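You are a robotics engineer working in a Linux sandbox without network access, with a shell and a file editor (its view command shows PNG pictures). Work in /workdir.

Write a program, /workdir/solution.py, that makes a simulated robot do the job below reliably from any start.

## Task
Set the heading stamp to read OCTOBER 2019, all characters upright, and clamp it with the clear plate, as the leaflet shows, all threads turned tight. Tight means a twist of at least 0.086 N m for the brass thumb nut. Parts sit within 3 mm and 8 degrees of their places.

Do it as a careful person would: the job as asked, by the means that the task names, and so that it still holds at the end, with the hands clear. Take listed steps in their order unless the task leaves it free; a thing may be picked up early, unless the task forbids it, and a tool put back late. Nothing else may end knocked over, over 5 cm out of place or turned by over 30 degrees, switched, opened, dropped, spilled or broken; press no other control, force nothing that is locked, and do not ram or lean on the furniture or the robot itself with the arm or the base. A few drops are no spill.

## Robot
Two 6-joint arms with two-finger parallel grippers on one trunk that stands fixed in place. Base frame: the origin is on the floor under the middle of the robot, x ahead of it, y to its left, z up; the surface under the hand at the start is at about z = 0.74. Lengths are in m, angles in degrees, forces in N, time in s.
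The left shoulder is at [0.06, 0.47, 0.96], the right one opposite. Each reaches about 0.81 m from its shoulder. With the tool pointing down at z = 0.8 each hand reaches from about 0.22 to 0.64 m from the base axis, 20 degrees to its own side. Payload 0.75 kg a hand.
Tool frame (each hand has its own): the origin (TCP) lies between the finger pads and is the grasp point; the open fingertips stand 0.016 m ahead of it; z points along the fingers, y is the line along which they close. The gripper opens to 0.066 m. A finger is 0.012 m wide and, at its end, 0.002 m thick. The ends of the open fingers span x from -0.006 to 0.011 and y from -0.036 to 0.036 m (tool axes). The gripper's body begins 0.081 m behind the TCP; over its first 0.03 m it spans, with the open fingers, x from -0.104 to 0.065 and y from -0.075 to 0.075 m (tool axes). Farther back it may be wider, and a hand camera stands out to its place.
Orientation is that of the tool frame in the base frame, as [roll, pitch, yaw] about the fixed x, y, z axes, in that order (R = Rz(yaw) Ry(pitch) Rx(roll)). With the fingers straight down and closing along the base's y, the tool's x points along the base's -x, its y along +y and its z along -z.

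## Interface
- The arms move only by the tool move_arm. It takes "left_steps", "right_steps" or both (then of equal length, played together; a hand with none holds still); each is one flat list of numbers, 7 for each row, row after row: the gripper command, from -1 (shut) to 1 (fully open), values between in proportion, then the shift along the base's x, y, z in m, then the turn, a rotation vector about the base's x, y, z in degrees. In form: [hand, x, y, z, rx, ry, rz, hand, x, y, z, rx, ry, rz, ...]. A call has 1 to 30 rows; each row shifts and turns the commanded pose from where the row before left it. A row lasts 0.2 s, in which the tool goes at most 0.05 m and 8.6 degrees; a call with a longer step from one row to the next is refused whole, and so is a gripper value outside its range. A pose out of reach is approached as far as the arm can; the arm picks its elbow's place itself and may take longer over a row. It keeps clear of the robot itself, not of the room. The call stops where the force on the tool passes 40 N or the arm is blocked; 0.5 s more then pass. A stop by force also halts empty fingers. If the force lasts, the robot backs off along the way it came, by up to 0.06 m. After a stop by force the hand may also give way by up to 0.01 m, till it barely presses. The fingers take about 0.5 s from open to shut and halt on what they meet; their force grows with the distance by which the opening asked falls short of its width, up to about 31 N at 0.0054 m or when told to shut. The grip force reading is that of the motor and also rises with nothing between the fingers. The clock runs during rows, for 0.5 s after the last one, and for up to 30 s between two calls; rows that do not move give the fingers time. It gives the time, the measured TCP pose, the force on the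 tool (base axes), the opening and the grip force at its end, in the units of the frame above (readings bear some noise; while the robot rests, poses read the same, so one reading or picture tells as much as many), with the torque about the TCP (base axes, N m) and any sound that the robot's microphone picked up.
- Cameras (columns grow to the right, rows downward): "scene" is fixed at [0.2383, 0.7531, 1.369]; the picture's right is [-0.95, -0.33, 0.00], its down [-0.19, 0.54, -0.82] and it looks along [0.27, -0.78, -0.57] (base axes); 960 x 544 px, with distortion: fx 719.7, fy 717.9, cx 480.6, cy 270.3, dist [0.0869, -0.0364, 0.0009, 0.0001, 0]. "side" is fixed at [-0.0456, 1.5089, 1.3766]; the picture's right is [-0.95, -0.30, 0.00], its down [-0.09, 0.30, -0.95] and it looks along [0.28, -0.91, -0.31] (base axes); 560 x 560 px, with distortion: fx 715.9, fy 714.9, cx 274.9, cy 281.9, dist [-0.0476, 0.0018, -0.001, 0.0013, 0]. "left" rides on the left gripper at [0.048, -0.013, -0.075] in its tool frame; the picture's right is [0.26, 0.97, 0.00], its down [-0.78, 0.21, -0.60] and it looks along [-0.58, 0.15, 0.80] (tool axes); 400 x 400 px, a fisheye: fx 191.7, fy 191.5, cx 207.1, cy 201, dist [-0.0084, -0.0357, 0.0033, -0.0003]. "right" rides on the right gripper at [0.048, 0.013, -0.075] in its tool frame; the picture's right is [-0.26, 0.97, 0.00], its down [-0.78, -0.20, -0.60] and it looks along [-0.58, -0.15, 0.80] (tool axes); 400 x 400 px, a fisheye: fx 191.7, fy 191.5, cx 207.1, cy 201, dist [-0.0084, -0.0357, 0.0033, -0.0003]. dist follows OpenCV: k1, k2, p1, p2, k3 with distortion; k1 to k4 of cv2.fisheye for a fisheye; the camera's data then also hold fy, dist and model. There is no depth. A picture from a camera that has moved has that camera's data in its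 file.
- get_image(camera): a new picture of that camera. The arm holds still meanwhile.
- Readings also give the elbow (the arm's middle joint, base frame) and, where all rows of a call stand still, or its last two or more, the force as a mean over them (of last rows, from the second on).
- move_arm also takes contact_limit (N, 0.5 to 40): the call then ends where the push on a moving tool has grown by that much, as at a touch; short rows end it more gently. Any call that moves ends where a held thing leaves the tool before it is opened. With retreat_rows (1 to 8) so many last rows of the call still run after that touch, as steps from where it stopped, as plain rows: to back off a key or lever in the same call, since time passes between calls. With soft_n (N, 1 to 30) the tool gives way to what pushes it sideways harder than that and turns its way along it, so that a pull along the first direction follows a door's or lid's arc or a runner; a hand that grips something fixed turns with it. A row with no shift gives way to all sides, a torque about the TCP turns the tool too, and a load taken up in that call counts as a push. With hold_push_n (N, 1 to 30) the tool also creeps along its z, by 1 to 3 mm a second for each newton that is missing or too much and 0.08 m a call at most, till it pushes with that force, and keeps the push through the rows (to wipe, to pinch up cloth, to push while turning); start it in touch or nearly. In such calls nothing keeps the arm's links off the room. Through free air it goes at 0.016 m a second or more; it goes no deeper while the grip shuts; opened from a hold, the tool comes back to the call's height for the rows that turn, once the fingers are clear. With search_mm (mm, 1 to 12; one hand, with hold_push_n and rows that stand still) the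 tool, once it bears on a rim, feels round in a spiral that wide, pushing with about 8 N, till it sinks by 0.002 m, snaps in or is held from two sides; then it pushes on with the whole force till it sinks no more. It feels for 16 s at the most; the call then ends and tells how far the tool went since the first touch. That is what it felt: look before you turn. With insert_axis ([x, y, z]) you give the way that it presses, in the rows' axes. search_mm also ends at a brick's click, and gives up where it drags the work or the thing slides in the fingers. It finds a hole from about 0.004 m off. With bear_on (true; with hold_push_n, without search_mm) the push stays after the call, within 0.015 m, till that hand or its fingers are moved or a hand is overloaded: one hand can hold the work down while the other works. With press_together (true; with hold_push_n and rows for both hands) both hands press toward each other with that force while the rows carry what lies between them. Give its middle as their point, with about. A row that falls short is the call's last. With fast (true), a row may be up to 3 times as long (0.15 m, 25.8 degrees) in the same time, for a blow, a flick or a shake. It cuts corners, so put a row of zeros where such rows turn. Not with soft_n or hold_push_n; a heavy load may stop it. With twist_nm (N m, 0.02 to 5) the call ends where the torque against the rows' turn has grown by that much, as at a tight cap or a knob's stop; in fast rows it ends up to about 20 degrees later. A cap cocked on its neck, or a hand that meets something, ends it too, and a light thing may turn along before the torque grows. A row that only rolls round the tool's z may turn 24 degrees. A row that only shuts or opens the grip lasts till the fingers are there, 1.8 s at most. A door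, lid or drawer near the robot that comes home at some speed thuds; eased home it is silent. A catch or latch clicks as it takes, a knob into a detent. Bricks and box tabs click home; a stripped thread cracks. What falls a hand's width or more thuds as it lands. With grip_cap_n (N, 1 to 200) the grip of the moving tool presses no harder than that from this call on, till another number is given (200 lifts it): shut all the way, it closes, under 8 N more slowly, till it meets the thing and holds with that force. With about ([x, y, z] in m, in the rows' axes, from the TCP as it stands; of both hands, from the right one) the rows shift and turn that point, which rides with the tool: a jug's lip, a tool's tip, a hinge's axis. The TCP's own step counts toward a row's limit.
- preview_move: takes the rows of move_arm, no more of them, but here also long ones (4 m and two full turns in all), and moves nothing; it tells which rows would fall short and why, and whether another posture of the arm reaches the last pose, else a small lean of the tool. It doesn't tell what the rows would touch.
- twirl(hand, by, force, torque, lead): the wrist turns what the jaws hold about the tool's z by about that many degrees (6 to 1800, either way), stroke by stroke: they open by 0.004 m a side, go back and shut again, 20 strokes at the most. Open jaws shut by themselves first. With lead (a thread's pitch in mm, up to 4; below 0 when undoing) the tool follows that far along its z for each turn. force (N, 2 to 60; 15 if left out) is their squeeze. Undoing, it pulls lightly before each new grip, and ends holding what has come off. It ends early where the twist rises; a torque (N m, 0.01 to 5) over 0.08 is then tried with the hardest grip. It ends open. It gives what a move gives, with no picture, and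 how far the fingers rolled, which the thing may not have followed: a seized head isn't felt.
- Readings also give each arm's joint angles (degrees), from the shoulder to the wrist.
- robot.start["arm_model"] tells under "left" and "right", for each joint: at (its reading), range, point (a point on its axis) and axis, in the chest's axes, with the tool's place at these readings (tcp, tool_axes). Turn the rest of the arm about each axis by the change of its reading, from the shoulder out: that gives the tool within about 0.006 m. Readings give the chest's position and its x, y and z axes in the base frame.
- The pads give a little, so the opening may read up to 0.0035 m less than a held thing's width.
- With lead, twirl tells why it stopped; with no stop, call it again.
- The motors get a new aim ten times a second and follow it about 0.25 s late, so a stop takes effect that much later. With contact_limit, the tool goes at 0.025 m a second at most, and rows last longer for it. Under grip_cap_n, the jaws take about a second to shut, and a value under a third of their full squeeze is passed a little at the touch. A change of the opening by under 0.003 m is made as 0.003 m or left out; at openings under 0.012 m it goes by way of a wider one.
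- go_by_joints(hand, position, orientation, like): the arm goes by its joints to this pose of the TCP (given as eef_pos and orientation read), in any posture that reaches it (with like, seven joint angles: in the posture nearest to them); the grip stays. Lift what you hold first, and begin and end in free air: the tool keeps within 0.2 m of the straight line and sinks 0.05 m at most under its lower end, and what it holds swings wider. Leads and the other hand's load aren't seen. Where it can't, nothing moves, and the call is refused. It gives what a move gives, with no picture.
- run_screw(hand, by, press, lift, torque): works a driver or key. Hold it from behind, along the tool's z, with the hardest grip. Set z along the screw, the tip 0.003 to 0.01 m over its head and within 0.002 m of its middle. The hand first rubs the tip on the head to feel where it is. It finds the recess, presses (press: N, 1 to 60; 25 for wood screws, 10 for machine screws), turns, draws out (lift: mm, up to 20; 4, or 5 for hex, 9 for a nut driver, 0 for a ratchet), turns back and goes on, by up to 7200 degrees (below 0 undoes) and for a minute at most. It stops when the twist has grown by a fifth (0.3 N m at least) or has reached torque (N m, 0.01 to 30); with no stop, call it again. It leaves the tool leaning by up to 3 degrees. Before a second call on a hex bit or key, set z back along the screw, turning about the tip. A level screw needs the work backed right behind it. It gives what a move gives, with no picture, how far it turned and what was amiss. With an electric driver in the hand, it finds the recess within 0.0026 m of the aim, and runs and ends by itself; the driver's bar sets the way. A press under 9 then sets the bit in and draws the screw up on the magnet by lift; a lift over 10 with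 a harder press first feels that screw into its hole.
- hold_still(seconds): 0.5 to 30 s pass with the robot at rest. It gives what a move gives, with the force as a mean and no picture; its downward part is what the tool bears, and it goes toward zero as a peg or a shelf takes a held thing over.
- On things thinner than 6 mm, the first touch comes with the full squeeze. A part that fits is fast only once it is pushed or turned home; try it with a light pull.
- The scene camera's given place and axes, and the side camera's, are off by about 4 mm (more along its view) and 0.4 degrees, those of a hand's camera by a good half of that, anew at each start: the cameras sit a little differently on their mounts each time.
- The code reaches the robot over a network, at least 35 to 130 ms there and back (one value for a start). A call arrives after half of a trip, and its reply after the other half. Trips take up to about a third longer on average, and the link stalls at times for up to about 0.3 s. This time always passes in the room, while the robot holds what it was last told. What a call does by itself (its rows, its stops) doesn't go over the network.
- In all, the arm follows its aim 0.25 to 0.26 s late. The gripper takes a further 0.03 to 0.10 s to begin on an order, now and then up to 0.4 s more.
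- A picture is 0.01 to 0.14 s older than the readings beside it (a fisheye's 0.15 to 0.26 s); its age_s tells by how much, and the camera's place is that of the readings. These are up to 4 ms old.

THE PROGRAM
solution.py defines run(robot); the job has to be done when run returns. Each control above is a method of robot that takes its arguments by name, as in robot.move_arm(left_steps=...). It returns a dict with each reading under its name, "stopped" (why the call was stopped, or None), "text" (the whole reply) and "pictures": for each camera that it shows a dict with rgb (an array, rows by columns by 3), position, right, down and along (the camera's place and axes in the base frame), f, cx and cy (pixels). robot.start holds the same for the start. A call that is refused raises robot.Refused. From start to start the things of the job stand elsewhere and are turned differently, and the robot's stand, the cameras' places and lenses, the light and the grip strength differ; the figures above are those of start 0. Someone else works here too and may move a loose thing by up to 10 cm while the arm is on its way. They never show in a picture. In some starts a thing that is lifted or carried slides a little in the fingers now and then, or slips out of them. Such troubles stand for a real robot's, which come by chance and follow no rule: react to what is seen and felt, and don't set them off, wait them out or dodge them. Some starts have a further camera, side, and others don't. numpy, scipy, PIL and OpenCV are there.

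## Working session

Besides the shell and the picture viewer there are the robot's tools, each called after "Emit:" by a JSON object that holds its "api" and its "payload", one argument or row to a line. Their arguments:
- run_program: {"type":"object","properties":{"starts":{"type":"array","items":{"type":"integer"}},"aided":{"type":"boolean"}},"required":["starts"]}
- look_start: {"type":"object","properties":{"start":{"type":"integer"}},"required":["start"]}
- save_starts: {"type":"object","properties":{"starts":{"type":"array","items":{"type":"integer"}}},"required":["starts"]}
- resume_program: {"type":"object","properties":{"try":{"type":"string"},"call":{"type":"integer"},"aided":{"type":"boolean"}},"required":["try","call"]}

Start 0 reads:
time_s: 0.0
left_eef_pos: [0.3311, 0.1224, 1.038]
left_orientation: [179.2, -0.5, 179.7]
left_wrist_force: [-0.2, -0.3, 0.2]
left_wrist_torque: [-0.04, 0.0, -0.05]
left_gripper_width: 0.0659
left_grip_force: 0.0
left_joint angles: [52.1, 16.9, 0.0, 71.6, -0.1, 92.5, 51.7]
left_elbow: [0.1491, 0.3559, 1.2301]
right_eef_pos: [0.3221, -0.1438, 1.0181]
right_orientation: [-179.3, -0.6, -179.8]
right_wrist_force: [-0.4, 0.5, -0.6]
right_wrist_torque: [0.01, 0.0, -0.02]
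right_gripper_width: 0.0659
right_grip_force: 0.0
right_joint angles: [51.2, 12.4, 0.0, 81.9, 0.1, 86.7, 50.9]
right_elbow: [0.1369, -0.374, 1.24]
chest position: [-0.0001, -0.0, 0.9601]
chest axes: [[1.0, 0.0, 0.0], [0.0, 1.0, 0.0], [0.0, 0.0, 1.0]]
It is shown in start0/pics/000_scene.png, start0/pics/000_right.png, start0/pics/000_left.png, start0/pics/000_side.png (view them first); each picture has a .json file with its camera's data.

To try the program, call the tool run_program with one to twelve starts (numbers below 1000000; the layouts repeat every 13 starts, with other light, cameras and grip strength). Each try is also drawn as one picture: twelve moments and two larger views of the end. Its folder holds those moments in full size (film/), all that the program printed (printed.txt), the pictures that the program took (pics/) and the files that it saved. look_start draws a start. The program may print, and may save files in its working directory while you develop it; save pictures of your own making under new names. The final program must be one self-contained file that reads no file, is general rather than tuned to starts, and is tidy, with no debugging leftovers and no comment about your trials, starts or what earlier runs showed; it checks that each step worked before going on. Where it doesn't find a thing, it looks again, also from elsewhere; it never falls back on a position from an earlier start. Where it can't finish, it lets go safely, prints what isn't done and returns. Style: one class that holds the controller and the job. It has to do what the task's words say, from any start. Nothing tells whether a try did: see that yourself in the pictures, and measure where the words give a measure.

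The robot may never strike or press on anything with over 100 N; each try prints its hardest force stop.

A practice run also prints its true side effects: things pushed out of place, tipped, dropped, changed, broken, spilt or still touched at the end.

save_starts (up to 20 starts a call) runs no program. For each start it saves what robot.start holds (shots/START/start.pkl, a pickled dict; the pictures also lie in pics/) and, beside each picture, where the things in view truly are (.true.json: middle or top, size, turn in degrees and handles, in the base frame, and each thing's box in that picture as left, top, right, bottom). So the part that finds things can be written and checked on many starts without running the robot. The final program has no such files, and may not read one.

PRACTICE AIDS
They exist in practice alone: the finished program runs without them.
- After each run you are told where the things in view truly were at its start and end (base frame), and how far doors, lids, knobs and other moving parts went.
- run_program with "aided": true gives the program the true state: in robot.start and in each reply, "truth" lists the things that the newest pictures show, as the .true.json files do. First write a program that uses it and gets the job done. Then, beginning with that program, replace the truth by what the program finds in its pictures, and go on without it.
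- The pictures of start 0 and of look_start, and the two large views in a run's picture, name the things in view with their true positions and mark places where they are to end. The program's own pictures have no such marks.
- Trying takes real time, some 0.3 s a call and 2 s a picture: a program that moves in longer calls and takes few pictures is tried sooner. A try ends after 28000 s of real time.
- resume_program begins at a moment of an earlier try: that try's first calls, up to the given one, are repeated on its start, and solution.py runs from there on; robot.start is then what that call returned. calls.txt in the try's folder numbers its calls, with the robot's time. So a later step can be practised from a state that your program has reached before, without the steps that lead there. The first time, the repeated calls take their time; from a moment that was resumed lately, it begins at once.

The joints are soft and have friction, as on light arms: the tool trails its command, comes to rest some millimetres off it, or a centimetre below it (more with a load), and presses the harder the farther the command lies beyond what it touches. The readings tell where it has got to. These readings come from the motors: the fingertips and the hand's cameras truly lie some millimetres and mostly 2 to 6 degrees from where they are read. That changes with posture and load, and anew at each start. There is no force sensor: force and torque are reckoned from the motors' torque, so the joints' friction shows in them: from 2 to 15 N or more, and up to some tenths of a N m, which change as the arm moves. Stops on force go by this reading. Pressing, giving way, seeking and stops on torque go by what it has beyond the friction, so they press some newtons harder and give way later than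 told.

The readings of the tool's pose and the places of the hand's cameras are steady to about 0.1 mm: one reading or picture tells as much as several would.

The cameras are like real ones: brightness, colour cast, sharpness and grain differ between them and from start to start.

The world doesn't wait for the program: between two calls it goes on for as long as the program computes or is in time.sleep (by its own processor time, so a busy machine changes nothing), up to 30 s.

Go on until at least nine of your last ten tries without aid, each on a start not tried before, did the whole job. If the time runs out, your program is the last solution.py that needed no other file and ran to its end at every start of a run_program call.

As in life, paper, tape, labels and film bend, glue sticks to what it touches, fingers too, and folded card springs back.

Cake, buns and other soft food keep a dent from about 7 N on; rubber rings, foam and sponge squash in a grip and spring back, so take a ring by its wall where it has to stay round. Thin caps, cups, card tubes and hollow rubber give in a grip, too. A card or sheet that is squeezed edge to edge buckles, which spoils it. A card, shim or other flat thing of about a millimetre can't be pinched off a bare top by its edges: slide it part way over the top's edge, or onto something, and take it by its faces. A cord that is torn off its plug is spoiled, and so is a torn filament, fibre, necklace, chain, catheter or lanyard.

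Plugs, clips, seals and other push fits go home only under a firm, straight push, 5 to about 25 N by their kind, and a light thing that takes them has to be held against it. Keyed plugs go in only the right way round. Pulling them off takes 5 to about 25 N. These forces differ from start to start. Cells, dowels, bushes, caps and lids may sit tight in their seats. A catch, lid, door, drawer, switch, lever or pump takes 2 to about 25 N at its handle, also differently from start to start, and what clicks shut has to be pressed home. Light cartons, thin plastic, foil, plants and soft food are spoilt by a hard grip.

```bash
cd /workdir; ls -laR . | head -50; cat start0/pics/*.json; nproc; free -g; python3 -c "import cv2, scipy, numpy; print(cv2.__version__, scipy.__version__, numpy.__version__)"
```

```text
.:
total 16
drwxr-xr-x  4 agent agent 4096 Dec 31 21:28 .
drwxr-xr-x 22 root  root  4096 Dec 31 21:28 ..
drwxr-xr-x  2 agent agent 4096 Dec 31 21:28 pics
drwxr-xr-x  3 agent agent 4096 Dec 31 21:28 start0

./pics:
total 8
drwxr-xr-x 2 agent agent 4096 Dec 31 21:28 .
drwxr-xr-x 4 agent agent 4096 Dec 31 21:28 ..

./start0:
total 12
drwxr-xr-x 3 agent agent 4096 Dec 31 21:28 .
drwxr-xr-x 4 agent agent 4096 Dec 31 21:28 ..
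drwxr-xr-x 2 agent agent 4096 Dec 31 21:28 pics

./start0/pics:
total 1564
drwxr-xr-x 2 agent agent   4096 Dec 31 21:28 .
drwxr-xr-x 3 agent agent   4096 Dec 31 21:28 ..
-rw-r--r-- 1 agent agent    276 Jan  1  1970 000_left.json
-rw-r--r-- 1 agent agent 205111 Jan  1  1970 000_left.png
-rw-r--r-- 1 agent agent    276 Jan  1  1970 000_right.json
-rw-r--r-- 1 agent agent 227803 Jan  1  1970 000_right.png
-rw-r--r-- 1 agent agent    275 Jan  1  1970 000_scene.json
-rw-r--r-- 1 agent agent 685213 Jan  1  1970 000_scene.png
-rw-r--r-- 1 agent agent    275 Jan  1  1970 000_side.json
-rw-r--r-- 1 agent agent 447533 Jan  1  1970 000_side.png
{"position": [0.2843, 0.1084, 1.1123], "right": [-0.2511, 0.9679, 0.0149], "down": [0.7828, 0.1941, 0.5912], "along": [0.5693, 0.1601, -0.8065], "f": 191.7, "cx": 207.1, "cy": 201.0, "fy": 191.5, "dist": [-0.0084, -0.0357, 0.0033, -0.0003], "model": "fisheye", "age_s": 0.228}{"position": [0.2754, -0.1302, 1.0934], "right": [0.2516, 0.9677, -0.0161], "down": [0.7839, -0.194, 0.5897], "along": [0.5675, -0.161, -0.8075], "f": 191.7, "cx": 207.1, "cy": 201.0, "fy": 191.5, "dist": [-0.0084, -0.0357, 0.0033, -0.0003], "model": "fisheye", "age_s": 0.22}{"position": [0.2383, 0.7531, 1.369], "right": [-0.9454, -0.3258, 0.0], "down": [-0.1866, 0.5415, -0.8198], "along": [0.2671, -0.775, -0.5727], "f": 719.7, "cx": 480.6, "cy": 270.3, "fy": 717.9, "dist": [0.0869, -0.0364, 0.0009, 0.0001, 0], "model": "radial", "age_s": 0.077}{"position": [-0.0456, 1.5089, 1.3766], "right": [-0.9542, -0.299, 0.0], "down": [-0.0933, 0.2979, -0.95], "along": [0.2841, -0.9066, -0.3122], "f": 715.9, "cx": 274.9, "cy": 281.9, "fy": 714.9, "dist": [-0.0476, 0.0018, -0.001, 0.0013, 0], "model": "radial", "age_s": 0.086}2
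               total        used        free      shared  buff/cache   available
Mem:               3           0           3           0           0           3
Swap:              0           0           0
4.12.0 1.16.1 2.3.5
```

View /workdir/start0/pics/000_scene.png

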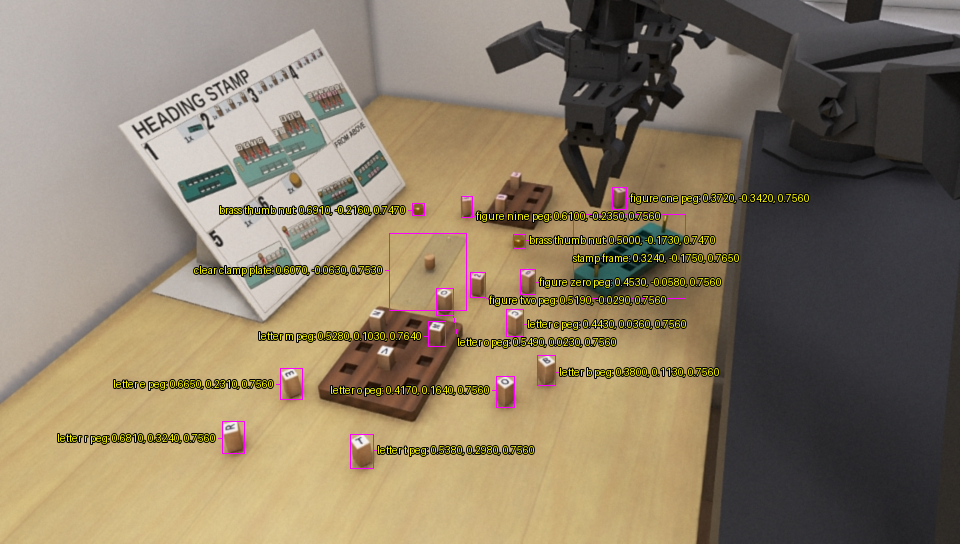

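View /workdir/start0/pics/000_right.png

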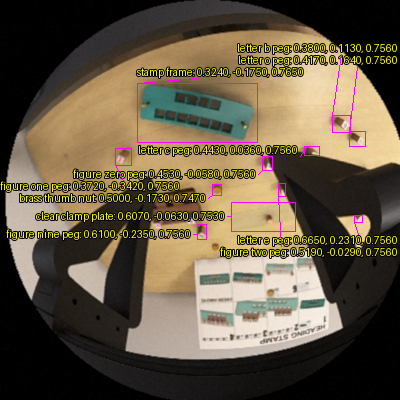

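View /workdir/start0/pics/000_left.png

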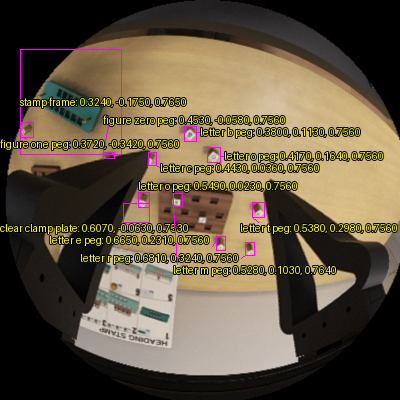

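View /workdir/start0/pics/000_side.png

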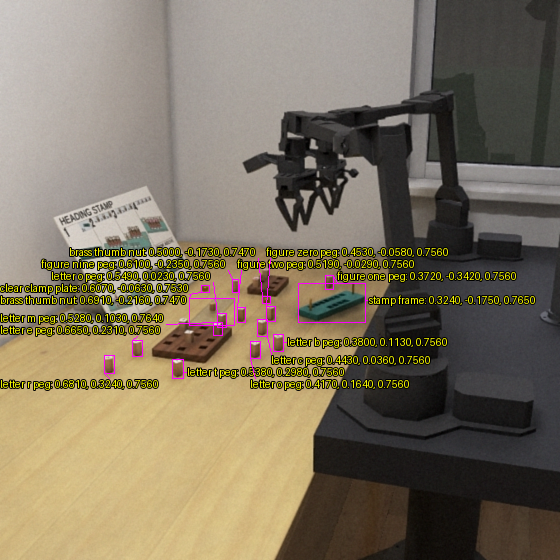

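Emit:
{"api": "save_starts", "payload": {
  "starts": [0,1,2,3,4,5,6,7,8,9,10,11,12]
}}

```text
shots/0: start.pkl, pics/000_scene.true.json, pics/000_right.true.json, pics/000_left.true.json, pics/000_side.true.json
shots/1: start.pkl, pics/000_scene.true.json, pics/000_right.true.json, pics/000_left.true.json, pics/000_side.true.json
shots/2: start.pkl, pics/000_scene.true.json, pics/000_right.true.json, pics/000_left.true.json, pics/000_side.true.json
shots/3: start.pkl, pics/000_scene.true.json, pics/000_right.true.json, pics/000_left.true.json, pics/000_side.true.json
shots/4: start.pkl, pics/000_scene.true.json, pics/000_right.true.json, pics/000_left.true.json, pics/000_side.true.json
shots/5: start.pkl, pics/000_scene.true.json, pics/000_right.true.json, pics/000_left.true.json, pics/000_side.true.json
shots/6: start.pkl, pics/000_scene.true.json, pics/000_right.true.json, pics/000_left.true.json, pics/000_side.true.json
shots/7: start.pkl, pics/000_scene.true.json, pics/000_right.true.json, pics/000_left.true.json, pics/000_side.true.json
shots/8: start.pkl, pics/000_scene.true.json, pics/000_right.true.json, pics/000_left.true.json, pics/000_side.true.json
shots/9: start.pkl, pics/000_scene.true.json, pics/000_right.true.json, pics/000_left.true.json, pics/000_side.true.json
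shots/10: start.pkl, pics/000_scene.true.json, pics/000_right.true.json, pics/000_left.true.json, pics/000_side.true.json
shots/11: start.pkl, pics/000_scene.true.json, pics/000_right.true.json, pics/000_left.true.json, pics/000_side.true.json
shots/12: start.pkl, pics/000_scene.true.json, pics/000_right.true.json, pics/000_left.true.json, pics/000_side.true.json
```

```bash
cd /workdir; ls -R shots/0; cat shots/0/pics/000_scene.true.json; echo; python3 -c "
import pickle
s=pickle.load(open('shots/0/start.pkl','rb'))
for k,v in s.items():
    if k=='pictures':
        for c,p in v.items(): print(c,{a:(b.shape if a=='rgb' else b) for a,b in p.items()})
    else: print(k,repr(v))
"
```

```text
shots/0:
pics
start.pkl

shots/0/pics:
000_left.json
000_left.png
000_left.true.json
000_right.json
000_right.png
000_right.true.json
000_scene.json
000_scene.png
000_scene.true.json
000_side.json
000_side.png
000_side.true.json
{"time_s": 0.0, "things": [{"name": "stamp frame", "centre": [0.324, -0.175, 0.765], "size": [0.196, 0.066, 0.05], "yaw": -116.0, "tilt": 0, "foot_top_z": [0.74, 0.79], "box": [573, 214, 685, 298]}, {"name": "letter o peg", "centre": [0.549, 0.023, 0.756], "size": [0.016, 0.016, 0.033], "yaw": -18.0, "tilt": 0, "foot_top_z": [0.74, 0.773], "box": [436, 288, 453, 315]}, {"name": "letter c peg", "centre": [0.443, 0.036, 0.756], "size": [0.016, 0.016, 0.033], "yaw": 69.0, "tilt": 0, "foot_top_z": [0.74, 0.773], "box": [506, 309, 523, 336]}, {"name": "letter t peg", "centre": [0.538, 0.298, 0.756], "size": [0.016, 0.016, 0.033], "yaw": -125.0, "tilt": 0, "foot_top_z": [0.74, 0.773], "box": [350, 434, 373, 468]}, {"name": "letter o peg", "centre": [0.417, 0.164, 0.756], "size": [0.016, 0.016, 0.033], "yaw": -120.0, "tilt": 0, "foot_top_z": [0.74, 0.773], "box":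 [496, 376, 514, 407]}, {"name": "letter b peg", "centre": [0.38, 0.113, 0.756], "size": [0.016, 0.016, 0.033], "yaw": -128.0, "tilt": 0, "foot_top_z": [0.74, 0.773], "box": [537, 355, 555, 385]}, {"name": "letter e peg", "centre": [0.665, 0.231, 0.756], "size": [0.016, 0.016, 0.033], "yaw": 143.0, "tilt": 0, "foot_top_z": [0.74, 0.773], "box": [280, 368, 302, 399]}, {"name": "letter r peg", "centre": [0.681, 0.324, 0.756], "size": [0.016, 0.016, 0.033], "yaw": -52.0, "tilt": 0, "foot_top_z": [0.74, 0.773], "box": [222, 421, 244, 453]}, {"name": "figure two peg", "centre": [0.519, -0.029, 0.756], "size": [0.016, 0.016, 0.033], "yaw": -91.0, "tilt": 0, "foot_top_z": [0.74, 0.773], "box": [470, 272, 485, 297]}, {"name": "figure zero peg", "centre": [0.453, -0.058, 0.756], "size": [0.016, 0.016, 0.033], "yaw": 158.0, "tilt": 0, "foot_top_z": [0.74, 0.773], "box": [520, 269, 535, 294]}, {"name": "figure one peg", "centre": [0.372, -0.342, 0.756], "size": [0.016, 0.016, 0.033], "yaw": 42.0, "tilt": 0, "foot_top_z": [0.74, 0.773], "box": [612, 187, 626, 209]}, {"name": "figure nine peg", "centre": [0.61, -0.235, 0.756], "size": [0.016, 0.016, 0.033], "yaw": 119.0, "tilt": 0, "foot_top_z": [0.74, 0.773], "box": [461, 196, 472, 217]}, {"name": "clear clamp plate", "centre": [0.607, -0.063, 0.753], "size": [0.19, 0.056, 0.026], "yaw": 92.0, "tilt": 0, "foot_top_z": [0.74, 0.766], "box": [389, 233, 466, 310]}, {"name": "brass thumb nut", "centre": [0.5, -0.173, 0.747], "size": [0.019, 0.018, 0.014], "yaw": -3.0, "tilt": 0, "foot_top_z": [0.74, 0.754], "box": [513, 234, 525, 248]}, {"name": "brass thumb nut", "centre": [0.691, -0.216, 0.747], "size": [0.019, 0.018, 0.014], "yaw": 139.0, "tilt": 0, "foot_top_z": [0.74, 0.754], "box": [412, 203, 424, 215]}, {"name": "letter m peg", "centre":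 [0.528, 0.103, 0.764], "size": [0.016, 0.016, 0.033], "yaw": -90.0, "tilt": 0, "foot_top_z": [0.748, 0.781], "box": [428, 321, 445, 346]}]}
stopped None
text 'time_s: 0.0\nleft_eef_pos: [0.3311, 0.1224, 1.038]\nleft_orientation: [179.2, -0.5, 179.7]\nleft_wrist_force: [-0.2, -0.3, 0.2]\nleft_wrist_torque: [-0.04, 0.0, -0.05]\nleft_gripper_width: 0.0659\nleft_grip_force: 0.0\nleft_joint angles: [52.1, 16.9, 0.0, 71.6, -0.1, 92.5, 51.7]\nleft_elbow: [0.1491, 0.3559, 1.2301]\nright_eef_pos: [0.3221, -0.1438, 1.0181]\nright_orientation: [-179.3, -0.6, -179.8]\nright_wrist_force: [-0.4, 0.5, -0.6]\nright_wrist_torque: [0.01, 0.0, -0.02]\nright_gripper_width: 0.0659\nright_grip_force: 0.0\nright_joint angles: [51.2, 12.4, 0.0, 81.9, 0.1, 86.7, 50.9]\nright_elbow: [0.1369, -0.374, 1.24]\nchest position: [-0.0001, -0.0, 0.9601]\nchest axes: [[1.0, 0.0, 0.0], [0.0, 1.0, 0.0], [0.0, 0.0, 1.0]]'
time_s 0.0
left_eef_pos [0.3311, 0.1224, 1.038]
left_orientation [179.2, -0.5, 179.7]
left_wrist_force [-0.2, -0.3, 0.2]
left_wrist_torque [-0.04, 0.0, -0.05]
left_gripper_width 0.0659
left_grip_force 0.0
left_joint angles [52.1, 16.9, 0.0, 71.6, -0.1, 92.5, 51.7]
left_elbow [0.1491, 0.3559, 1.2301]
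right_eef_pos [0.3221, -0.1438, 1.0181]
right_orientation [-179.3, -0.6, -179.8]
right_wrist_force [-0.4, 0.5, -0.6]
right_wrist_torque [0.01, 0.0, -0.02]
right_gripper_width 0.0659
right_grip_force 0.0
right_joint angles [51.2, 12.4, 0.0, 81.9, 0.1, 86.7, 50.9]
right_elbow [0.1369, -0.374, 1.24]
chest position [-0.0001, -0.0, 0.9601]
chest axes [[1.0, 0.0, 0.0], [0.0, 1.0, 0.0], [0.0, 0.0, 1.0]]
scene {'position': array([0.2383, 0.7531, 1.369 ]), 'right': array([-0.9454, -0.3258,  0.    ]), 'down': array([-0.1866,  0.5415, -0.8198]), 'along': array([ 0.2671, -0.775 , -0.5727]), 'f': 719.7, 'cx': 480.6, 'cy': 270.3, 'fy': 717.9, 'dist': array([ 0.0869, -0.0364,  0.0009,  0.0001,  0.    ]), 'model': 'radial', 'age_s': 0.077, 'rgb': (544, 960, 3)}
right {'position': array([ 0.2754, -0.1302,  1.0934]), 'right': array([ 0.2516,  0.9677, -0.0161]), 'down': array([ 0.7839, -0.194 ,  0.5897]), 'along': array([ 0.5675, -0.161 , -0.8075]), 'f': 191.7, 'cx': 207.1, 'cy': 201.0, 'fy': 191.5, 'dist': array([-0.0084, -0.0357,  0.0033, -0.0003]), 'model': 'fisheye', 'age_s': 0.22, 'rgb': (400, 400, 3)}
left {'position': array([0.2843, 0.1084, 1.1123]), 'right': array([-0.2511,  0.9679,  0.0149]), 'down': array([0.7828, 0.1941, 0.5912]), 'along': array([ 0.5693,  0.1601, -0.8065]), 'f': 191.7, 'cx': 207.1, 'cy': 201.0, 'fy': 191.5, 'dist': array([-0.0084, -0.0357,  0.0033, -0.0003]), 'model': 'fisheye', 'age_s': 0.228, 'rgb': (400, 400, 3)}
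side {'position': array([-0.0456,  1.5089,  1.3766]), 'right': array([-0.9542, -0.299 ,  0.    ]), 'down': array([-0.0933,  0.2979, -0.95  ]), 'along': array([ 0.2841, -0.9066, -0.3122]), 'f': 715.9, 'cx': 274.9, 'cy': 281.9, 'fy': 714.9, 'dist': array([-0.0476,  0.0018, -0.001 ,  0.0013,  0.    ]), 'model': 'radial', 'age_s': 0.086, 'rgb': (560, 560, 3)}
arm_model {'left': {'at': [52.07, 16.9, 0.0, 71.58, -0.05, 92.48, 51.75], 'range': [[-175.0, 175.0], [-104.0, 70.0], [0.0, 0.0], [2.0, 178.0], [-175.0, 175.0], [-105.0, 126.0], [-175.0, 175.0]], 'point': [[0.06, 0.47, -0.048], [0.06, 0.47, 0.0], [0.06, 0.47, 0.0], [0.1486, 0.3563, 0.2697], [0.2715, 0.1986, 0.275], [0.333, 0.1197, 0.2777], [0.332, 0.1212, 0.173]], 'axis': [[0.0, 0.0, -1.0], [0.7887, 0.6147, 0.0], [0.0, 0.0, 0.0], [0.7887, 0.6147, 0.0], [-0.6145, 0.7885, -0.0265], [0.7887, 0.6147, 0.0009], [0.0096, -0.0138, 0.9999]], 'slides': [False, False, False, False, False, False, False], 'tcp': [0.3312, 0.1225, 0.078], 'tool_axes': [[-1.0, 0.0047, 0.0089], [0.0048, 0.9999, 0.0138], [-0.0088, 0.0138, -0.9999]]}, 'right': {'at': [51.2, 12.41, 0.0, 81.86, 0.06, 86.69, 50.91], 'range': [[-175.0, 175.0], [-104.0, 70.0], [0.0, 0.0], [2.0, 178.0], [-175.0, 175.0], [-105.0, 126.0], [-175.0, 175.0]], 'point': [[0.06, -0.47, -0.0481], [0.06, -0.47, 0.0], [0.06, -0.47, 0.0], [0.1368, -0.3744, 0.2802], [0.2618, -0.219, 0.2653], [0.3243, -0.1412, 0.2578], [0.3231, -0.1425, 0.1531]], 'axis': [[0.0, 0.0, 1.0], [-0.7794, 0.6265, 0.0], [0.0, 0.0, 0.0], [-0.7794, 0.6265, 0.0], [0.6248, 0.7772, -0.0745], [-0.7793, 0.6266, 0.001], [-0.0113, -0.0124, -0.9999]], 'slides': [False, False, False, False, False, False, False], 'tcp': [0.3221, -0.1437, 0.0581], 'tool_axes': [[-0.9999, -0.0043, 0.0106], [-0.0044, 0.9999, -0.0123], [-0.0105, -0.0124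, -0.9999]]}}
```

View /workdir/shots/0/pics/000_scene.png

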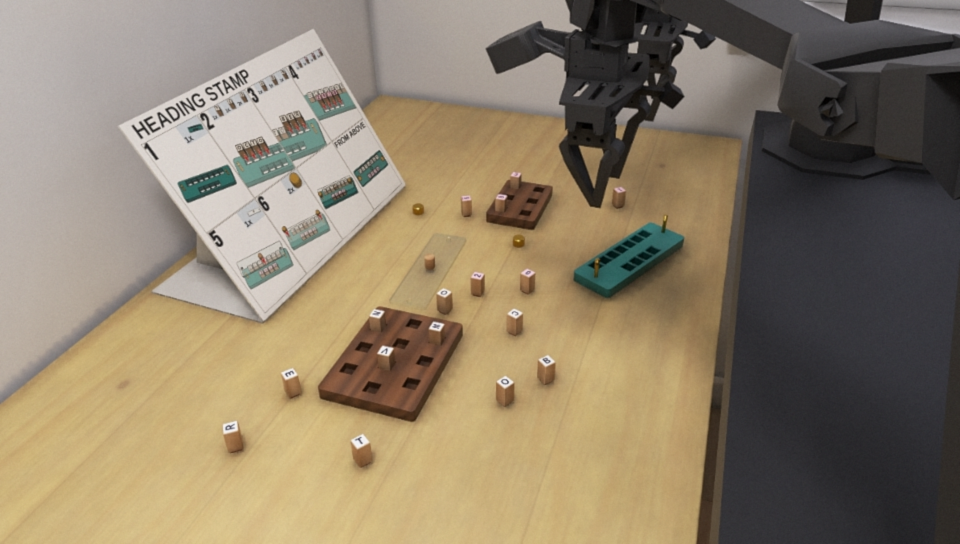

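```bash
cd /workdir; mkdir -p view; python3 -c "
import cv2, numpy as np
for g,ids in enumerate([(1,2,3,4),(5,6,7,8),(9,10,11,12)]):
    ims=[cv2.imread(f'shots/{i}/pics/000_scene.png') for i in ids]
    print([im.shape for im in ims])
    m=np.vstack([np.hstack(ims[:2]),np.hstack(ims[2:])])
    cv2.imwrite(f'view/lay{g}.png',m)
"
python3 - <<'E'
import json,pickle
for i in range(13):
    s=pickle.load(open(f'/workdir/shots/{i}/start.pkl','rb'))
    print('==',i,s['left_eef_pos'],s['right_eef_pos'],s['chest position'],s['pictures']['scene']['position'],s['pictures']['scene']['along'],s['pictures']['scene']['f'],list(s['pictures']))
    seen={}
    for c in s['pictures']:
        for t in json.load(open(f'/workdir/shots/{i}/pics/000_{c}.true.json'))['things']:
            seen[(t['name'],tuple(t['centre']))]=t
    for k,t in seen.items(): print('  ',t['name'],t['centre'],t['yaw'], t['size'] if 'peg' not in t['name'] else '',t['foot_top_z'])
E
```

```text
[(544, 960, 3), (544, 960, 3), (544, 960, 3), (544, 960, 3)]
[(544, 960, 3), (544, 960, 3), (544, 960, 3), (544, 960, 3)]
[(544, 960, 3), (544, 960, 3), (544, 960, 3), (544, 960, 3)]
== 0 [0.3311, 0.1224, 1.038] [0.3221, -0.1438, 1.0181] [-0.0001, -0.0, 0.9601] [0.2383 0.7531 1.369 ] [ 0.2671 -0.775  -0.5727] 719.7 ['scene', 'right', 'left', 'side']
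   stamp frame [0.324, -0.175, 0.765] -116.0 [0.196, 0.066, 0.05] [0.74, 0.79]
   letter o peg [0.549, 0.023, 0.756] -18.0  [0.74, 0.773]
   letter c peg [0.443, 0.036, 0.756] 69.0  [0.74, 0.773]
   letter t peg [0.538, 0.298, 0.756] -125.0  [0.74, 0.773]
   letter o peg [0.417, 0.164, 0.756] -120.0  [0.74, 0.773]
   letter b peg [0.38, 0.113, 0.756] -128.0  [0.74, 0.773]
   letter e peg [0.665, 0.231, 0.756] 143.0  [0.74, 0.773]
   letter r peg [0.681, 0.324, 0.756] -52.0  [0.74, 0.773]
   figure two peg [0.519, -0.029, 0.756] -91.0  [0.74, 0.773]
   figure zero peg [0.453, -0.058, 0.756] 158.0  [0.74, 0.773]
   figure one peg [0.372, -0.342, 0.756] 42.0  [0.74, 0.773]
   figure nine peg [0.61, -0.235, 0.756] 119.0  [0.74, 0.773]
   clear clamp plate [0.607, -0.063, 0.753] 92.0 [0.19, 0.056, 0.026] [0.74, 0.766]
   brass thumb nut [0.5, -0.173, 0.747] -3.0 [0.019, 0.018, 0.014] [0.74, 0.754]
   brass thumb nut [0.691, -0.216, 0.747] 139.0 [0.019, 0.018, 0.014] [0.74, 0.754]
   letter m peg [0.528, 0.103, 0.764] -90.0  [0.748, 0.781]
== 1 [0.345, 0.0725, 1.0352] [0.4546, -0.3242, 1.0052] [-0.0001, -0.0, 0.96] [ 0.8017 -0.5876  1.554 ] [-0.4245  0.4288 -0.7975] 583.9 ['scene', 'right', 'left', 'side']
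   stamp frame [0.519, -0.138, 0.765] 6.0 [0.196, 0.066, 0.05] [0.74, 0.79]
   letter o peg [0.382, -0.177, 0.756] 18.0  [0.74, 0.773]
   letter c peg [0.418, -0.004, 0.756] -104.0  [0.74, 0.773]
   letter t peg [0.488, -0.065, 0.756] -84.0  [0.74, 0.773]
   letter o peg [0.622, 0.04, 0.756] -2.0  [0.74, 0.773]
   letter b peg [0.363, -0.111, 0.756] -149.0  [0.74, 0.773]
   letter e peg [0.653, -0.124, 0.756] 41.0  [0.74, 0.773]
   letter r peg [0.631, 0.088, 0.756] -130.0  [0.74, 0.773]
   figure two peg [0.603, -0.392, 0.756] -31.0  [0.74, 0.773]
   figure zero peg [0.323, -0.392, 0.756] 148.0  [0.74, 0.773]
   figure one peg [0.535, -0.343, 0.756] -141.0  [0.74, 0.773]
   figure nine peg [0.294, -0.343, 0.748] 19.0  [0.74, 0.756]
   clear clamp plate [0.314, 0.108, 0.753] 97.0 [0.19, 0.056, 0.026] [0.74, 0.766]
   brass thumb nut [0.536, -0.265, 0.747] -47.0 [0.019, 0.018, 0.014] [0.74, 0.754]
   brass thumb nut [0.556, -0.452, 0.747] -44.0 [0.019, 0.018, 0.014] [0.74, 0.754]
   figure three peg [0.392, -0.336, 0.764] 166.0  [0.748, 0.781]
== 2 [0.337, 0.1055, 1.0244] [0.315, -0.1602, 1.0515] [-0.0002, 0.0003, 0.96] [ 0.1229 -0.5624  1.5659] [ 0.292   0.571  -0.7673] 719.7 ['scene', 'right', 'left', 'side']
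   stamp frame [0.48, -0.02, 0.765] -90.0 [0.196, 0.066, 0.05] [0.74, 0.79]
   letter o peg [0.63, 0.215, 0.756] -91.0  [0.74, 0.773]
   letter c peg [0.376, 0.037, 0.756] 179.0  [0.74, 0.773]
   letter t peg [0.369, -0.031, 0.756] -174.0  [0.74, 0.773]
   letter o peg [0.348, -0.085, 0.756] -102.0  [0.74, 0.773]
   letter b peg [0.643, 0.181, 0.756] 167.0  [0.74, 0.773]
   letter e peg [0.353, 0.09, 0.756] 36.0  [0.74, 0.773]
   letter r peg [0.559, 0.092, 0.756] -68.0  [0.74, 0.773]
   figure two peg [0.302, -0.047, 0.756] -175.0  [0.74, 0.773]
   figure zero peg [0.61, -0.241, 0.756] -33.0  [0.74, 0.773]
   figure one peg [0.561, -0.372, 0.756] -176.0  [0.74, 0.773]
   figure nine peg [0.553, -0.259, 0.756] 141.0  [0.74, 0.773]
   clear clamp plate [0.609, -0.046, 0.753] -69.0 [0.19, 0.056, 0.026] [0.74, 0.766]
   brass thumb nut [0.365, -0.267, 0.747] -121.0 [0.019, 0.018, 0.014] [0.74, 0.754]
   brass thumb nut [0.565, -0.181, 0.747] 94.0 [0.019, 0.018, 0.014] [0.74, 0.754]
   letter m peg [0.478, 0.153, 0.764] -90.0  [0.748, 0.781]
== 3 [0.3216, 0.1456, 0.9977] [0.3231, -0.1422, 1.023] [-0.0002, 0.0001, 0.96] [ 0.8252 -0.4332  1.6274] [-0.409   0.3618 -0.8378] 498.1 ['scene', 'right', 'left', 'side']
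   stamp frame [0.368, -0.105, 0.765] 172.0 [0.196, 0.066, 0.05] [0.74, 0.79]
   letter o peg [0.363, 0.151, 0.756] -128.0  [0.74, 0.773]
   letter c peg [0.575, 0.335, 0.756] -6.0  [0.74, 0.773]
   letter t peg [0.324, 0.062, 0.756] 154.0  [0.74, 0.773]
   letter o peg [0.478, 0.067, 0.756] 63.0  [0.74, 0.773]
   letter b peg [0.661, 0.248, 0.756] -125.0  [0.74, 0.773]
   letter e peg [0.512, 0.334, 0.756] 9.0  [0.74, 0.773]
   letter r peg [0.431, 0.046, 0.756] 59.0  [0.74, 0.773]
   figure two peg [0.315, -0.191, 0.756] -169.0  [0.74, 0.773]
   figure zero peg [0.511, -0.35, 0.756] -129.0  [0.74, 0.773]
   figure one peg [0.568, -0.365, 0.756] 104.0  [0.74, 0.773]
   figure nine peg [0.588, -0.242, 0.756] 122.0  [0.74, 0.773]
   clear clamp plate [0.579, -0.017, 0.753] 75.0 [0.19, 0.056, 0.026] [0.74, 0.766]
   brass thumb nut [0.593, -0.176, 0.747] 21.0 [0.019, 0.018, 0.014] [0.74, 0.754]
   brass thumb nut [0.676, -0.334, 0.747] 14.0 [0.019, 0.018, 0.014] [0.74, 0.754]
   letter m peg [0.478, 0.153, 0.764] -90.0  [0.748, 0.781]
== 4 [0.3282, 0.1301, 1.0034] [0.3569, -0.2167, 1.0439] [0.0001, -0.0001, 0.9601] [ 0.8149 -0.3716  1.6215] [-0.3847  0.3113 -0.869 ] 566.3 ['scene', 'right', 'left', 'side']
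   stamp frame [0.414, -0.106, 0.765] 51.0 [0.196, 0.066, 0.05] [0.74, 0.79]
   letter o peg [0.397, 0.044, 0.756] 121.0  [0.74, 0.773]
   letter c peg [0.538, -0.048, 0.756] -67.0  [0.74, 0.773]
   letter t peg [0.554, 0.269, 0.756] 157.0  [0.74, 0.773]
   letter o peg [0.426, 0.2, 0.756] -175.0  [0.74, 0.773]
   letter b peg [0.65, 0.029, 0.756] 149.0  [0.74, 0.773]
   letter e peg [0.617, 0.072, 0.756] -4.0  [0.74, 0.773]
   letter r peg [0.559, -0.09, 0.756] -156.0  [0.74, 0.773]
   figure two peg [0.399, -0.393, 0.748] 78.0  [0.74, 0.756]
   figure zero peg [0.6, -0.381, 0.756] -56.0  [0.74, 0.773]
   figure one peg [0.388, -0.32, 0.756] -133.0  [0.74, 0.773]
   figure nine peg [0.467, -0.276, 0.756] 69.0  [0.74, 0.773]
   clear clamp plate [0.623, -0.146, 0.753] -95.0 [0.19, 0.056, 0.026] [0.74, 0.766]
   brass thumb nut [0.542, -0.2, 0.747] 32.0 [0.019, 0.018, 0.014] [0.74, 0.754]
   brass thumb nut [0.342, -0.279, 0.747] -73.0 [0.019, 0.018, 0.014] [0.74, 0.754]
   letter m peg [0.478, 0.053, 0.764] -90.0  [0.748, 0.781]
== 5 [0.3475, 0.0564, 0.9806] [0.3427, -0.2388, 1.0664] [-0.0001, -0.0001, 0.9602] [0.8206 0.2582 1.6236] [-0.4138 -0.3366 -0.8458] 489.6 ['scene', 'right', 'left', 'side']
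   stamp frame [0.482, -0.125, 0.765] -90.0 [0.196, 0.066, 0.05] [0.74, 0.79]
   letter o peg [0.428, 0.092, 0.756] -137.0  [0.74, 0.773]
   letter c peg [0.695, 0.189, 0.756] -159.0  [0.74, 0.773]
   letter t peg [0.361, -0.31, 0.756] 146.0  [0.74, 0.773]
   letter o peg [0.647, -0.184, 0.756] -86.0  [0.74, 0.773]
   letter b peg [0.591, -0.106, 0.756] -72.0  [0.74, 0.773]
   letter e peg [0.431, 0.234, 0.756] -11.0  [0.74, 0.773]
   letter r peg [0.567, -0.044, 0.756] -80.0  [0.74, 0.773]
   figure two peg [0.613, -0.461, 0.756] 42.0  [0.74, 0.773]
   figure zero peg [0.665, -0.253, 0.756] -117.0  [0.74, 0.773]
   figure one peg [0.407, -0.443, 0.756] -44.0  [0.74, 0.773]
   figure nine peg [0.393, -0.407, 0.756] -176.0  [0.74, 0.773]
   clear clamp plate [0.358, -0.131, 0.753] -71.0 [0.19, 0.056, 0.026] [0.74, 0.766]
   brass thumb nut [0.553, -0.154, 0.747] 150.0 [0.019, 0.018, 0.014] [0.74, 0.754]
   brass thumb nut [0.623, -0.309, 0.747] 146.0 [0.019, 0.018, 0.014] [0.74, 0.754]
   letter m peg [0.478, 0.053, 0.764] -90.0  [0.748, 0.781]
== 6 [0.335, 0.1101, 0.9831] [0.3661, -0.1999, 0.9947] [0.0002, 0.0001, 0.9599] [0.7996 0.6016 1.3963] [-0.3522 -0.6679 -0.6557] 558.0 ['scene', 'right', 'left', 'side']
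   stamp frame [0.419, -0.084, 0.765] -17.0 [0.196, 0.066, 0.05] [0.74, 0.79]
   letter o peg [0.675, 0.146, 0.756] 31.0  [0.74, 0.773]
   letter c peg [0.408, 0.044, 0.756] -149.0  [0.74, 0.773]
   letter t peg [0.4, 0.004, 0.756] -166.0  [0.74, 0.773]
   letter o peg [0.374, 0.229, 0.756] -147.0  [0.74, 0.773]
   letter b peg [0.501, 0.276, 0.756] -162.0  [0.74, 0.773]
   letter e peg [0.576, 0.276, 0.756] -125.0  [0.74, 0.773]
   letter r peg [0.609, 0.313, 0.756] 165.0  [0.74, 0.773]
   figure two peg [0.636, -0.365, 0.756] -82.0  [0.74, 0.773]
   figure zero peg [0.558, -0.3, 0.756] 151.0  [0.74, 0.773]
   figure one peg [0.495, -0.187, 0.756] -127.0  [0.74, 0.773]
   figure nine peg [0.398, -0.233, 0.756] -51.0  [0.74, 0.773]
   clear clamp plate [0.575, -0.054, 0.753] -95.0 [0.19, 0.056, 0.026] [0.74, 0.766]
   brass thumb nut [0.477, -0.416, 0.747] 20.0 [0.019, 0.018, 0.014] [0.74, 0.754]
   brass thumb nut [0.292, -0.379, 0.747] 125.0 [0.019, 0.018, 0.014] [0.74, 0.754]
   letter m peg [0.478, 0.103, 0.764] -90.0  [0.748, 0.781]
== 7 [0.3435, 0.075, 0.9939] [0.3467, -0.233, 1.059] [-0.0001, -0.0001, 0.9601] [ 0.7129 -0.5875  1.6188] [-0.2546  0.4715 -0.8443] 499.7 ['scene', 'right', 'left', 'side']
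   stamp frame [0.505, -0.109, 0.765] -92.0 [0.196, 0.066, 0.05] [0.74, 0.79]
   letter o peg [0.672, -0.074, 0.756] 75.0  [0.74, 0.773]
   letter c peg [0.397, -0.128, 0.756] -133.0  [0.74, 0.773]
   letter t peg [0.677, -0.168, 0.756] 61.0  [0.74, 0.773]
   letter o peg [0.359, 0.279, 0.756] -86.0  [0.74, 0.773]
   letter b peg [0.423, -0.084, 0.756] 54.0  [0.74, 0.773]
   letter e peg [0.388, 0.103, 0.756] -93.0  [0.74, 0.773]
   letter r peg [0.397, 0.003, 0.756] -174.0  [0.74, 0.773]
   figure two peg [0.326, -0.146, 0.756] -60.0  [0.74, 0.773]
   figure zero peg [0.413, -0.223, 0.756] 66.0  [0.74, 0.773]
   figure one peg [0.572, -0.362, 0.756] -46.0  [0.74, 0.773]
   figure nine peg [0.545, -0.495, 0.756] -97.0  [0.74, 0.773]
   clear clamp plate [0.595, -0.12, 0.753] -90.0 [0.19, 0.056, 0.026] [0.74, 0.766]
   brass thumb nut [0.631, -0.302, 0.747] -10.0 [0.019, 0.018, 0.014] [0.74, 0.754]
   brass thumb nut [0.619, -0.45, 0.747] -70.0 [0.019, 0.018, 0.014] [0.74, 0.754]
   letter m peg [0.478, 0.053, 0.764] -90.0  [0.748, 0.781]
== 8 [0.3371, 0.1041, 1.0151] [0.3585, -0.2136, 1.0093] [-0.0001, 0.0002, 0.9599] [0.0595 0.3263 1.6192] [ 0.3703 -0.4702 -0.8011] 665.3 ['scene', 'right', 'left', 'side']
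   stamp frame [0.435, -0.097, 0.765] -8.0 [0.196, 0.066, 0.05] [0.74, 0.79]
   letter o peg [0.473, 0.251, 0.756] -129.0  [0.74, 0.773]
   letter c peg [0.326, 0.133, 0.756] 6.0  [0.74, 0.773]
   letter t peg [0.513, 0.215, 0.756] 150.0  [0.74, 0.773]
   letter o peg [0.604, 0.13, 0.756] 35.0  [0.74, 0.773]
   letter b peg [0.426, 0.069, 0.756] -120.0  [0.74, 0.773]
   letter e peg [0.343, -0.009, 0.756] -155.0  [0.74, 0.773]
   letter r peg [0.653, -0.044, 0.756] -11.0  [0.74, 0.773]
   figure two peg [0.625, -0.284, 0.756] 86.0  [0.74, 0.773]
   figure zero peg [0.385, -0.341, 0.756] -146.0  [0.74, 0.773]
   figure one peg [0.642, -0.413, 0.756] -151.0  [0.74, 0.773]
   figure nine peg [0.491, -0.178, 0.756] -77.0  [0.74, 0.773]
   clear clamp plate [0.593, -0.153, 0.753] -90.0 [0.19, 0.056, 0.026] [0.74, 0.766]
   brass thumb nut [0.458, -0.456, 0.747] -81.0 [0.019, 0.018, 0.014] [0.74, 0.754]
   brass thumb nut [0.555, -0.356, 0.747] 171.0 [0.019, 0.018, 0.014] [0.74, 0.754]
   figure eight peg [0.501, -0.293, 0.764] -90.0  [0.748, 0.781]
== 9 [0.2813, 0.0643, 1.0849] [0.4196, -0.2341, 1.0062] [0.0, -0.0001, 0.9599] [0.1316 0.5609 1.542 ] [ 0.2799 -0.6367 -0.7185] 719.7 ['scene', 'right', 'left', 'side']
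   stamp frame [0.411, -0.089, 0.765] 11.0 [0.196, 0.066, 0.05] [0.74, 0.79]
   letter o peg [0.394, 0.039, 0.756] 89.0  [0.74, 0.773]
   letter c peg [0.337, 0.159, 0.756] 40.0  [0.74, 0.773]
   letter t peg [0.325, 0.044, 0.756] 178.0  [0.74, 0.773]
   letter o peg [0.405, -0.012, 0.756] -82.0  [0.74, 0.773]
   letter b peg [0.627, 0.277, 0.756] -157.0  [0.74, 0.773]
   letter e peg [0.647, 0.182, 0.756] 91.0  [0.74, 0.773]
   letter r peg [0.7, 0.197, 0.756] -1.0  [0.74, 0.773]
   figure two peg [0.673, -0.284, 0.756] -74.0  [0.74, 0.773]
   figure zero peg [0.32, -0.249, 0.756] 82.0  [0.74, 0.773]
   figure one peg [0.478, 0.02, 0.756] -13.0  [0.74, 0.773]
   figure nine peg [0.347, -0.194, 0.756] -131.0  [0.74, 0.773]
   clear clamp plate [0.568, -0.055, 0.753] -86.0 [0.19, 0.056, 0.026] [0.74, 0.766]
   brass thumb nut [0.63, -0.077, 0.747] 174.0 [0.019, 0.018, 0.014] [0.74, 0.754]
   brass thumb nut [0.603, -0.301, 0.747] -164.0 [0.019, 0.018, 0.014] [0.74, 0.754]
   figure three peg [0.501, -0.277, 0.764] 180.0  [0.748, 0.781]
== 10 [0.3517, 0.2259, 1.0588] [0.3432, -0.0806, 1.03] [0.0001, -0.0, 0.9602] [0.617  0.6147 1.5524] [-0.2445 -0.5759 -0.7801] 637.8 ['scene', 'right', 'left', 'side']
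   stamp frame [0.494, -0.018, 0.765] -88.0 [0.196, 0.066, 0.05] [0.74, 0.79]
   letter o peg [0.641, -0.051, 0.756] -2.0  [0.74, 0.773]
   letter c peg [0.325, -0.034, 0.756] -148.0  [0.74, 0.773]
   letter t peg [0.456, 0.358, 0.756] -74.0  [0.74, 0.773]
   letter o peg [0.406, -0.11, 0.756] -164.0  [0.74, 0.773]
   letter b peg [0.314, 0.115, 0.756] 72.0  [0.74, 0.773]
   letter e peg [0.61, 0.254, 0.756] 43.0  [0.74, 0.773]
   letter r peg [0.516, 0.335, 0.756] 102.0  [0.74, 0.773]
   figure two peg [0.617, -0.234, 0.756] 58.0  [0.74, 0.773]
   figure zero peg [0.352, -0.117, 0.756] 146.0  [0.74, 0.773]
   figure one peg [0.556, -0.14, 0.756] -89.0  [0.74, 0.773]
   figure nine peg [0.578, -0.207, 0.756] -40.0  [0.74, 0.773]
   clear clamp plate [0.637, 0.092, 0.753] -90.0 [0.19, 0.056, 0.026] [0.74, 0.766]
   brass thumb nut [0.597, -0.335, 0.747] -67.0 [0.019, 0.018, 0.014] [0.74, 0.754]
   brass thumb nut [0.417, -0.02, 0.747] 107.0 [0.019, 0.018, 0.014] [0.74, 0.754]
   letter m peg [0.478, 0.153, 0.764] -90.0  [0.748, 0.781]
== 11 [0.273, 0.094, 1.0654] [0.4106, -0.2881, 1.0434] [0.0001, 0.0001, 0.9599] [0.2771 0.5215 1.5063] [ 0.158  -0.6584 -0.7359] 648.1 ['scene', 'right', 'left', 'side']
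   stamp frame [0.405, -0.11, 0.765] -39.0 [0.196, 0.066, 0.05] [0.74, 0.79]
   letter o peg [0.355, 0.055, 0.756] 94.0  [0.74, 0.773]
   letter c peg [0.565, -0.054, 0.756] 23.0  [0.74, 0.773]
   letter t peg [0.596, 0.056, 0.756] -9.0  [0.74, 0.773]
   letter o peg [0.396, 0.024, 0.756] -86.0  [0.74, 0.773]
   letter b peg [0.472, 0.21, 0.756] -92.0  [0.74, 0.773]
   letter e peg [0.374, 0.105, 0.756] -103.0  [0.74, 0.773]
   letter r peg [0.622, 0.007, 0.756] -33.0  [0.74, 0.773]
   figure two peg [0.612, -0.455, 0.756] -106.0  [0.74, 0.773]
   figure zero peg [0.352, -0.232, 0.756] -11.0  [0.74, 0.773]
   figure one peg [0.535, -0.141, 0.756] -2.0  [0.74, 0.773]
   figure nine peg [0.305, -0.411, 0.756] 150.0  [0.74, 0.773]
   clear clamp plate [0.652, -0.17, 0.753] -91.0 [0.19, 0.056, 0.026] [0.74, 0.766]
   brass thumb nut [0.572, -0.108, 0.747] 22.0 [0.019, 0.018, 0.014] [0.74, 0.754]
   brass thumb nut [0.576, -0.332, 0.747] 31.0 [0.019, 0.018, 0.014] [0.74, 0.754]
   figure eight peg [0.501, -0.293, 0.764] -90.0  [0.748, 0.781]
== 12 [0.3854, 0.158, 0.9558] [0.3579, -0.2145, 1.0368] [-0.0001, -0.0003, 0.9601] [ 0.6899 -0.5014  1.6026] [-0.3559  0.4848 -0.799 ] 542.1 ['scene', 'right', 'left', 'side']
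   stamp frame [0.367, -0.054, 0.765] -117.0 [0.196, 0.066, 0.05] [0.74, 0.79]
   letter o peg [0.514, 0.071, 0.748] 89.0  [0.74, 0.756]
   letter c peg [0.639, 0.017, 0.756] -132.0  [0.74, 0.773]
   letter t peg [0.639, -0.182, 0.756] -108.0  [0.74, 0.773]
   letter o peg [0.475, 0.052, 0.756] 44.0  [0.74, 0.773]
   letter b peg [0.308, 0.139, 0.756] -86.0  [0.74, 0.773]
   letter e peg [0.475, 0.352, 0.756] -89.0  [0.74, 0.773]
   letter r peg [0.268, 0.108, 0.756] -67.0  [0.74, 0.773]
   figure two peg [0.509, -0.129, 0.756] -180.0  [0.74, 0.773]
   figure zero peg [0.385, -0.344, 0.756] 43.0  [0.74, 0.773]
   figure one peg [0.394, -0.211, 0.756] 105.0  [0.74, 0.773]
   figure nine peg [0.298, -0.19, 0.756] -95.0  [0.74, 0.773]
   clear clamp plate [0.58, -0.014, 0.753] -88.0 [0.19, 0.056, 0.026] [0.74, 0.766]
   brass thumb nut [0.56, -0.275, 0.747] -110.0 [0.019, 0.018, 0.014] [0.74, 0.754]
   brass thumb nut [0.316, -0.268, 0.747] -146.0 [0.019, 0.018, 0.014] [0.74, 0.754]
   letter m peg [0.509, 0.151, 0.764] -84.0  [0.748, 0.781]
```

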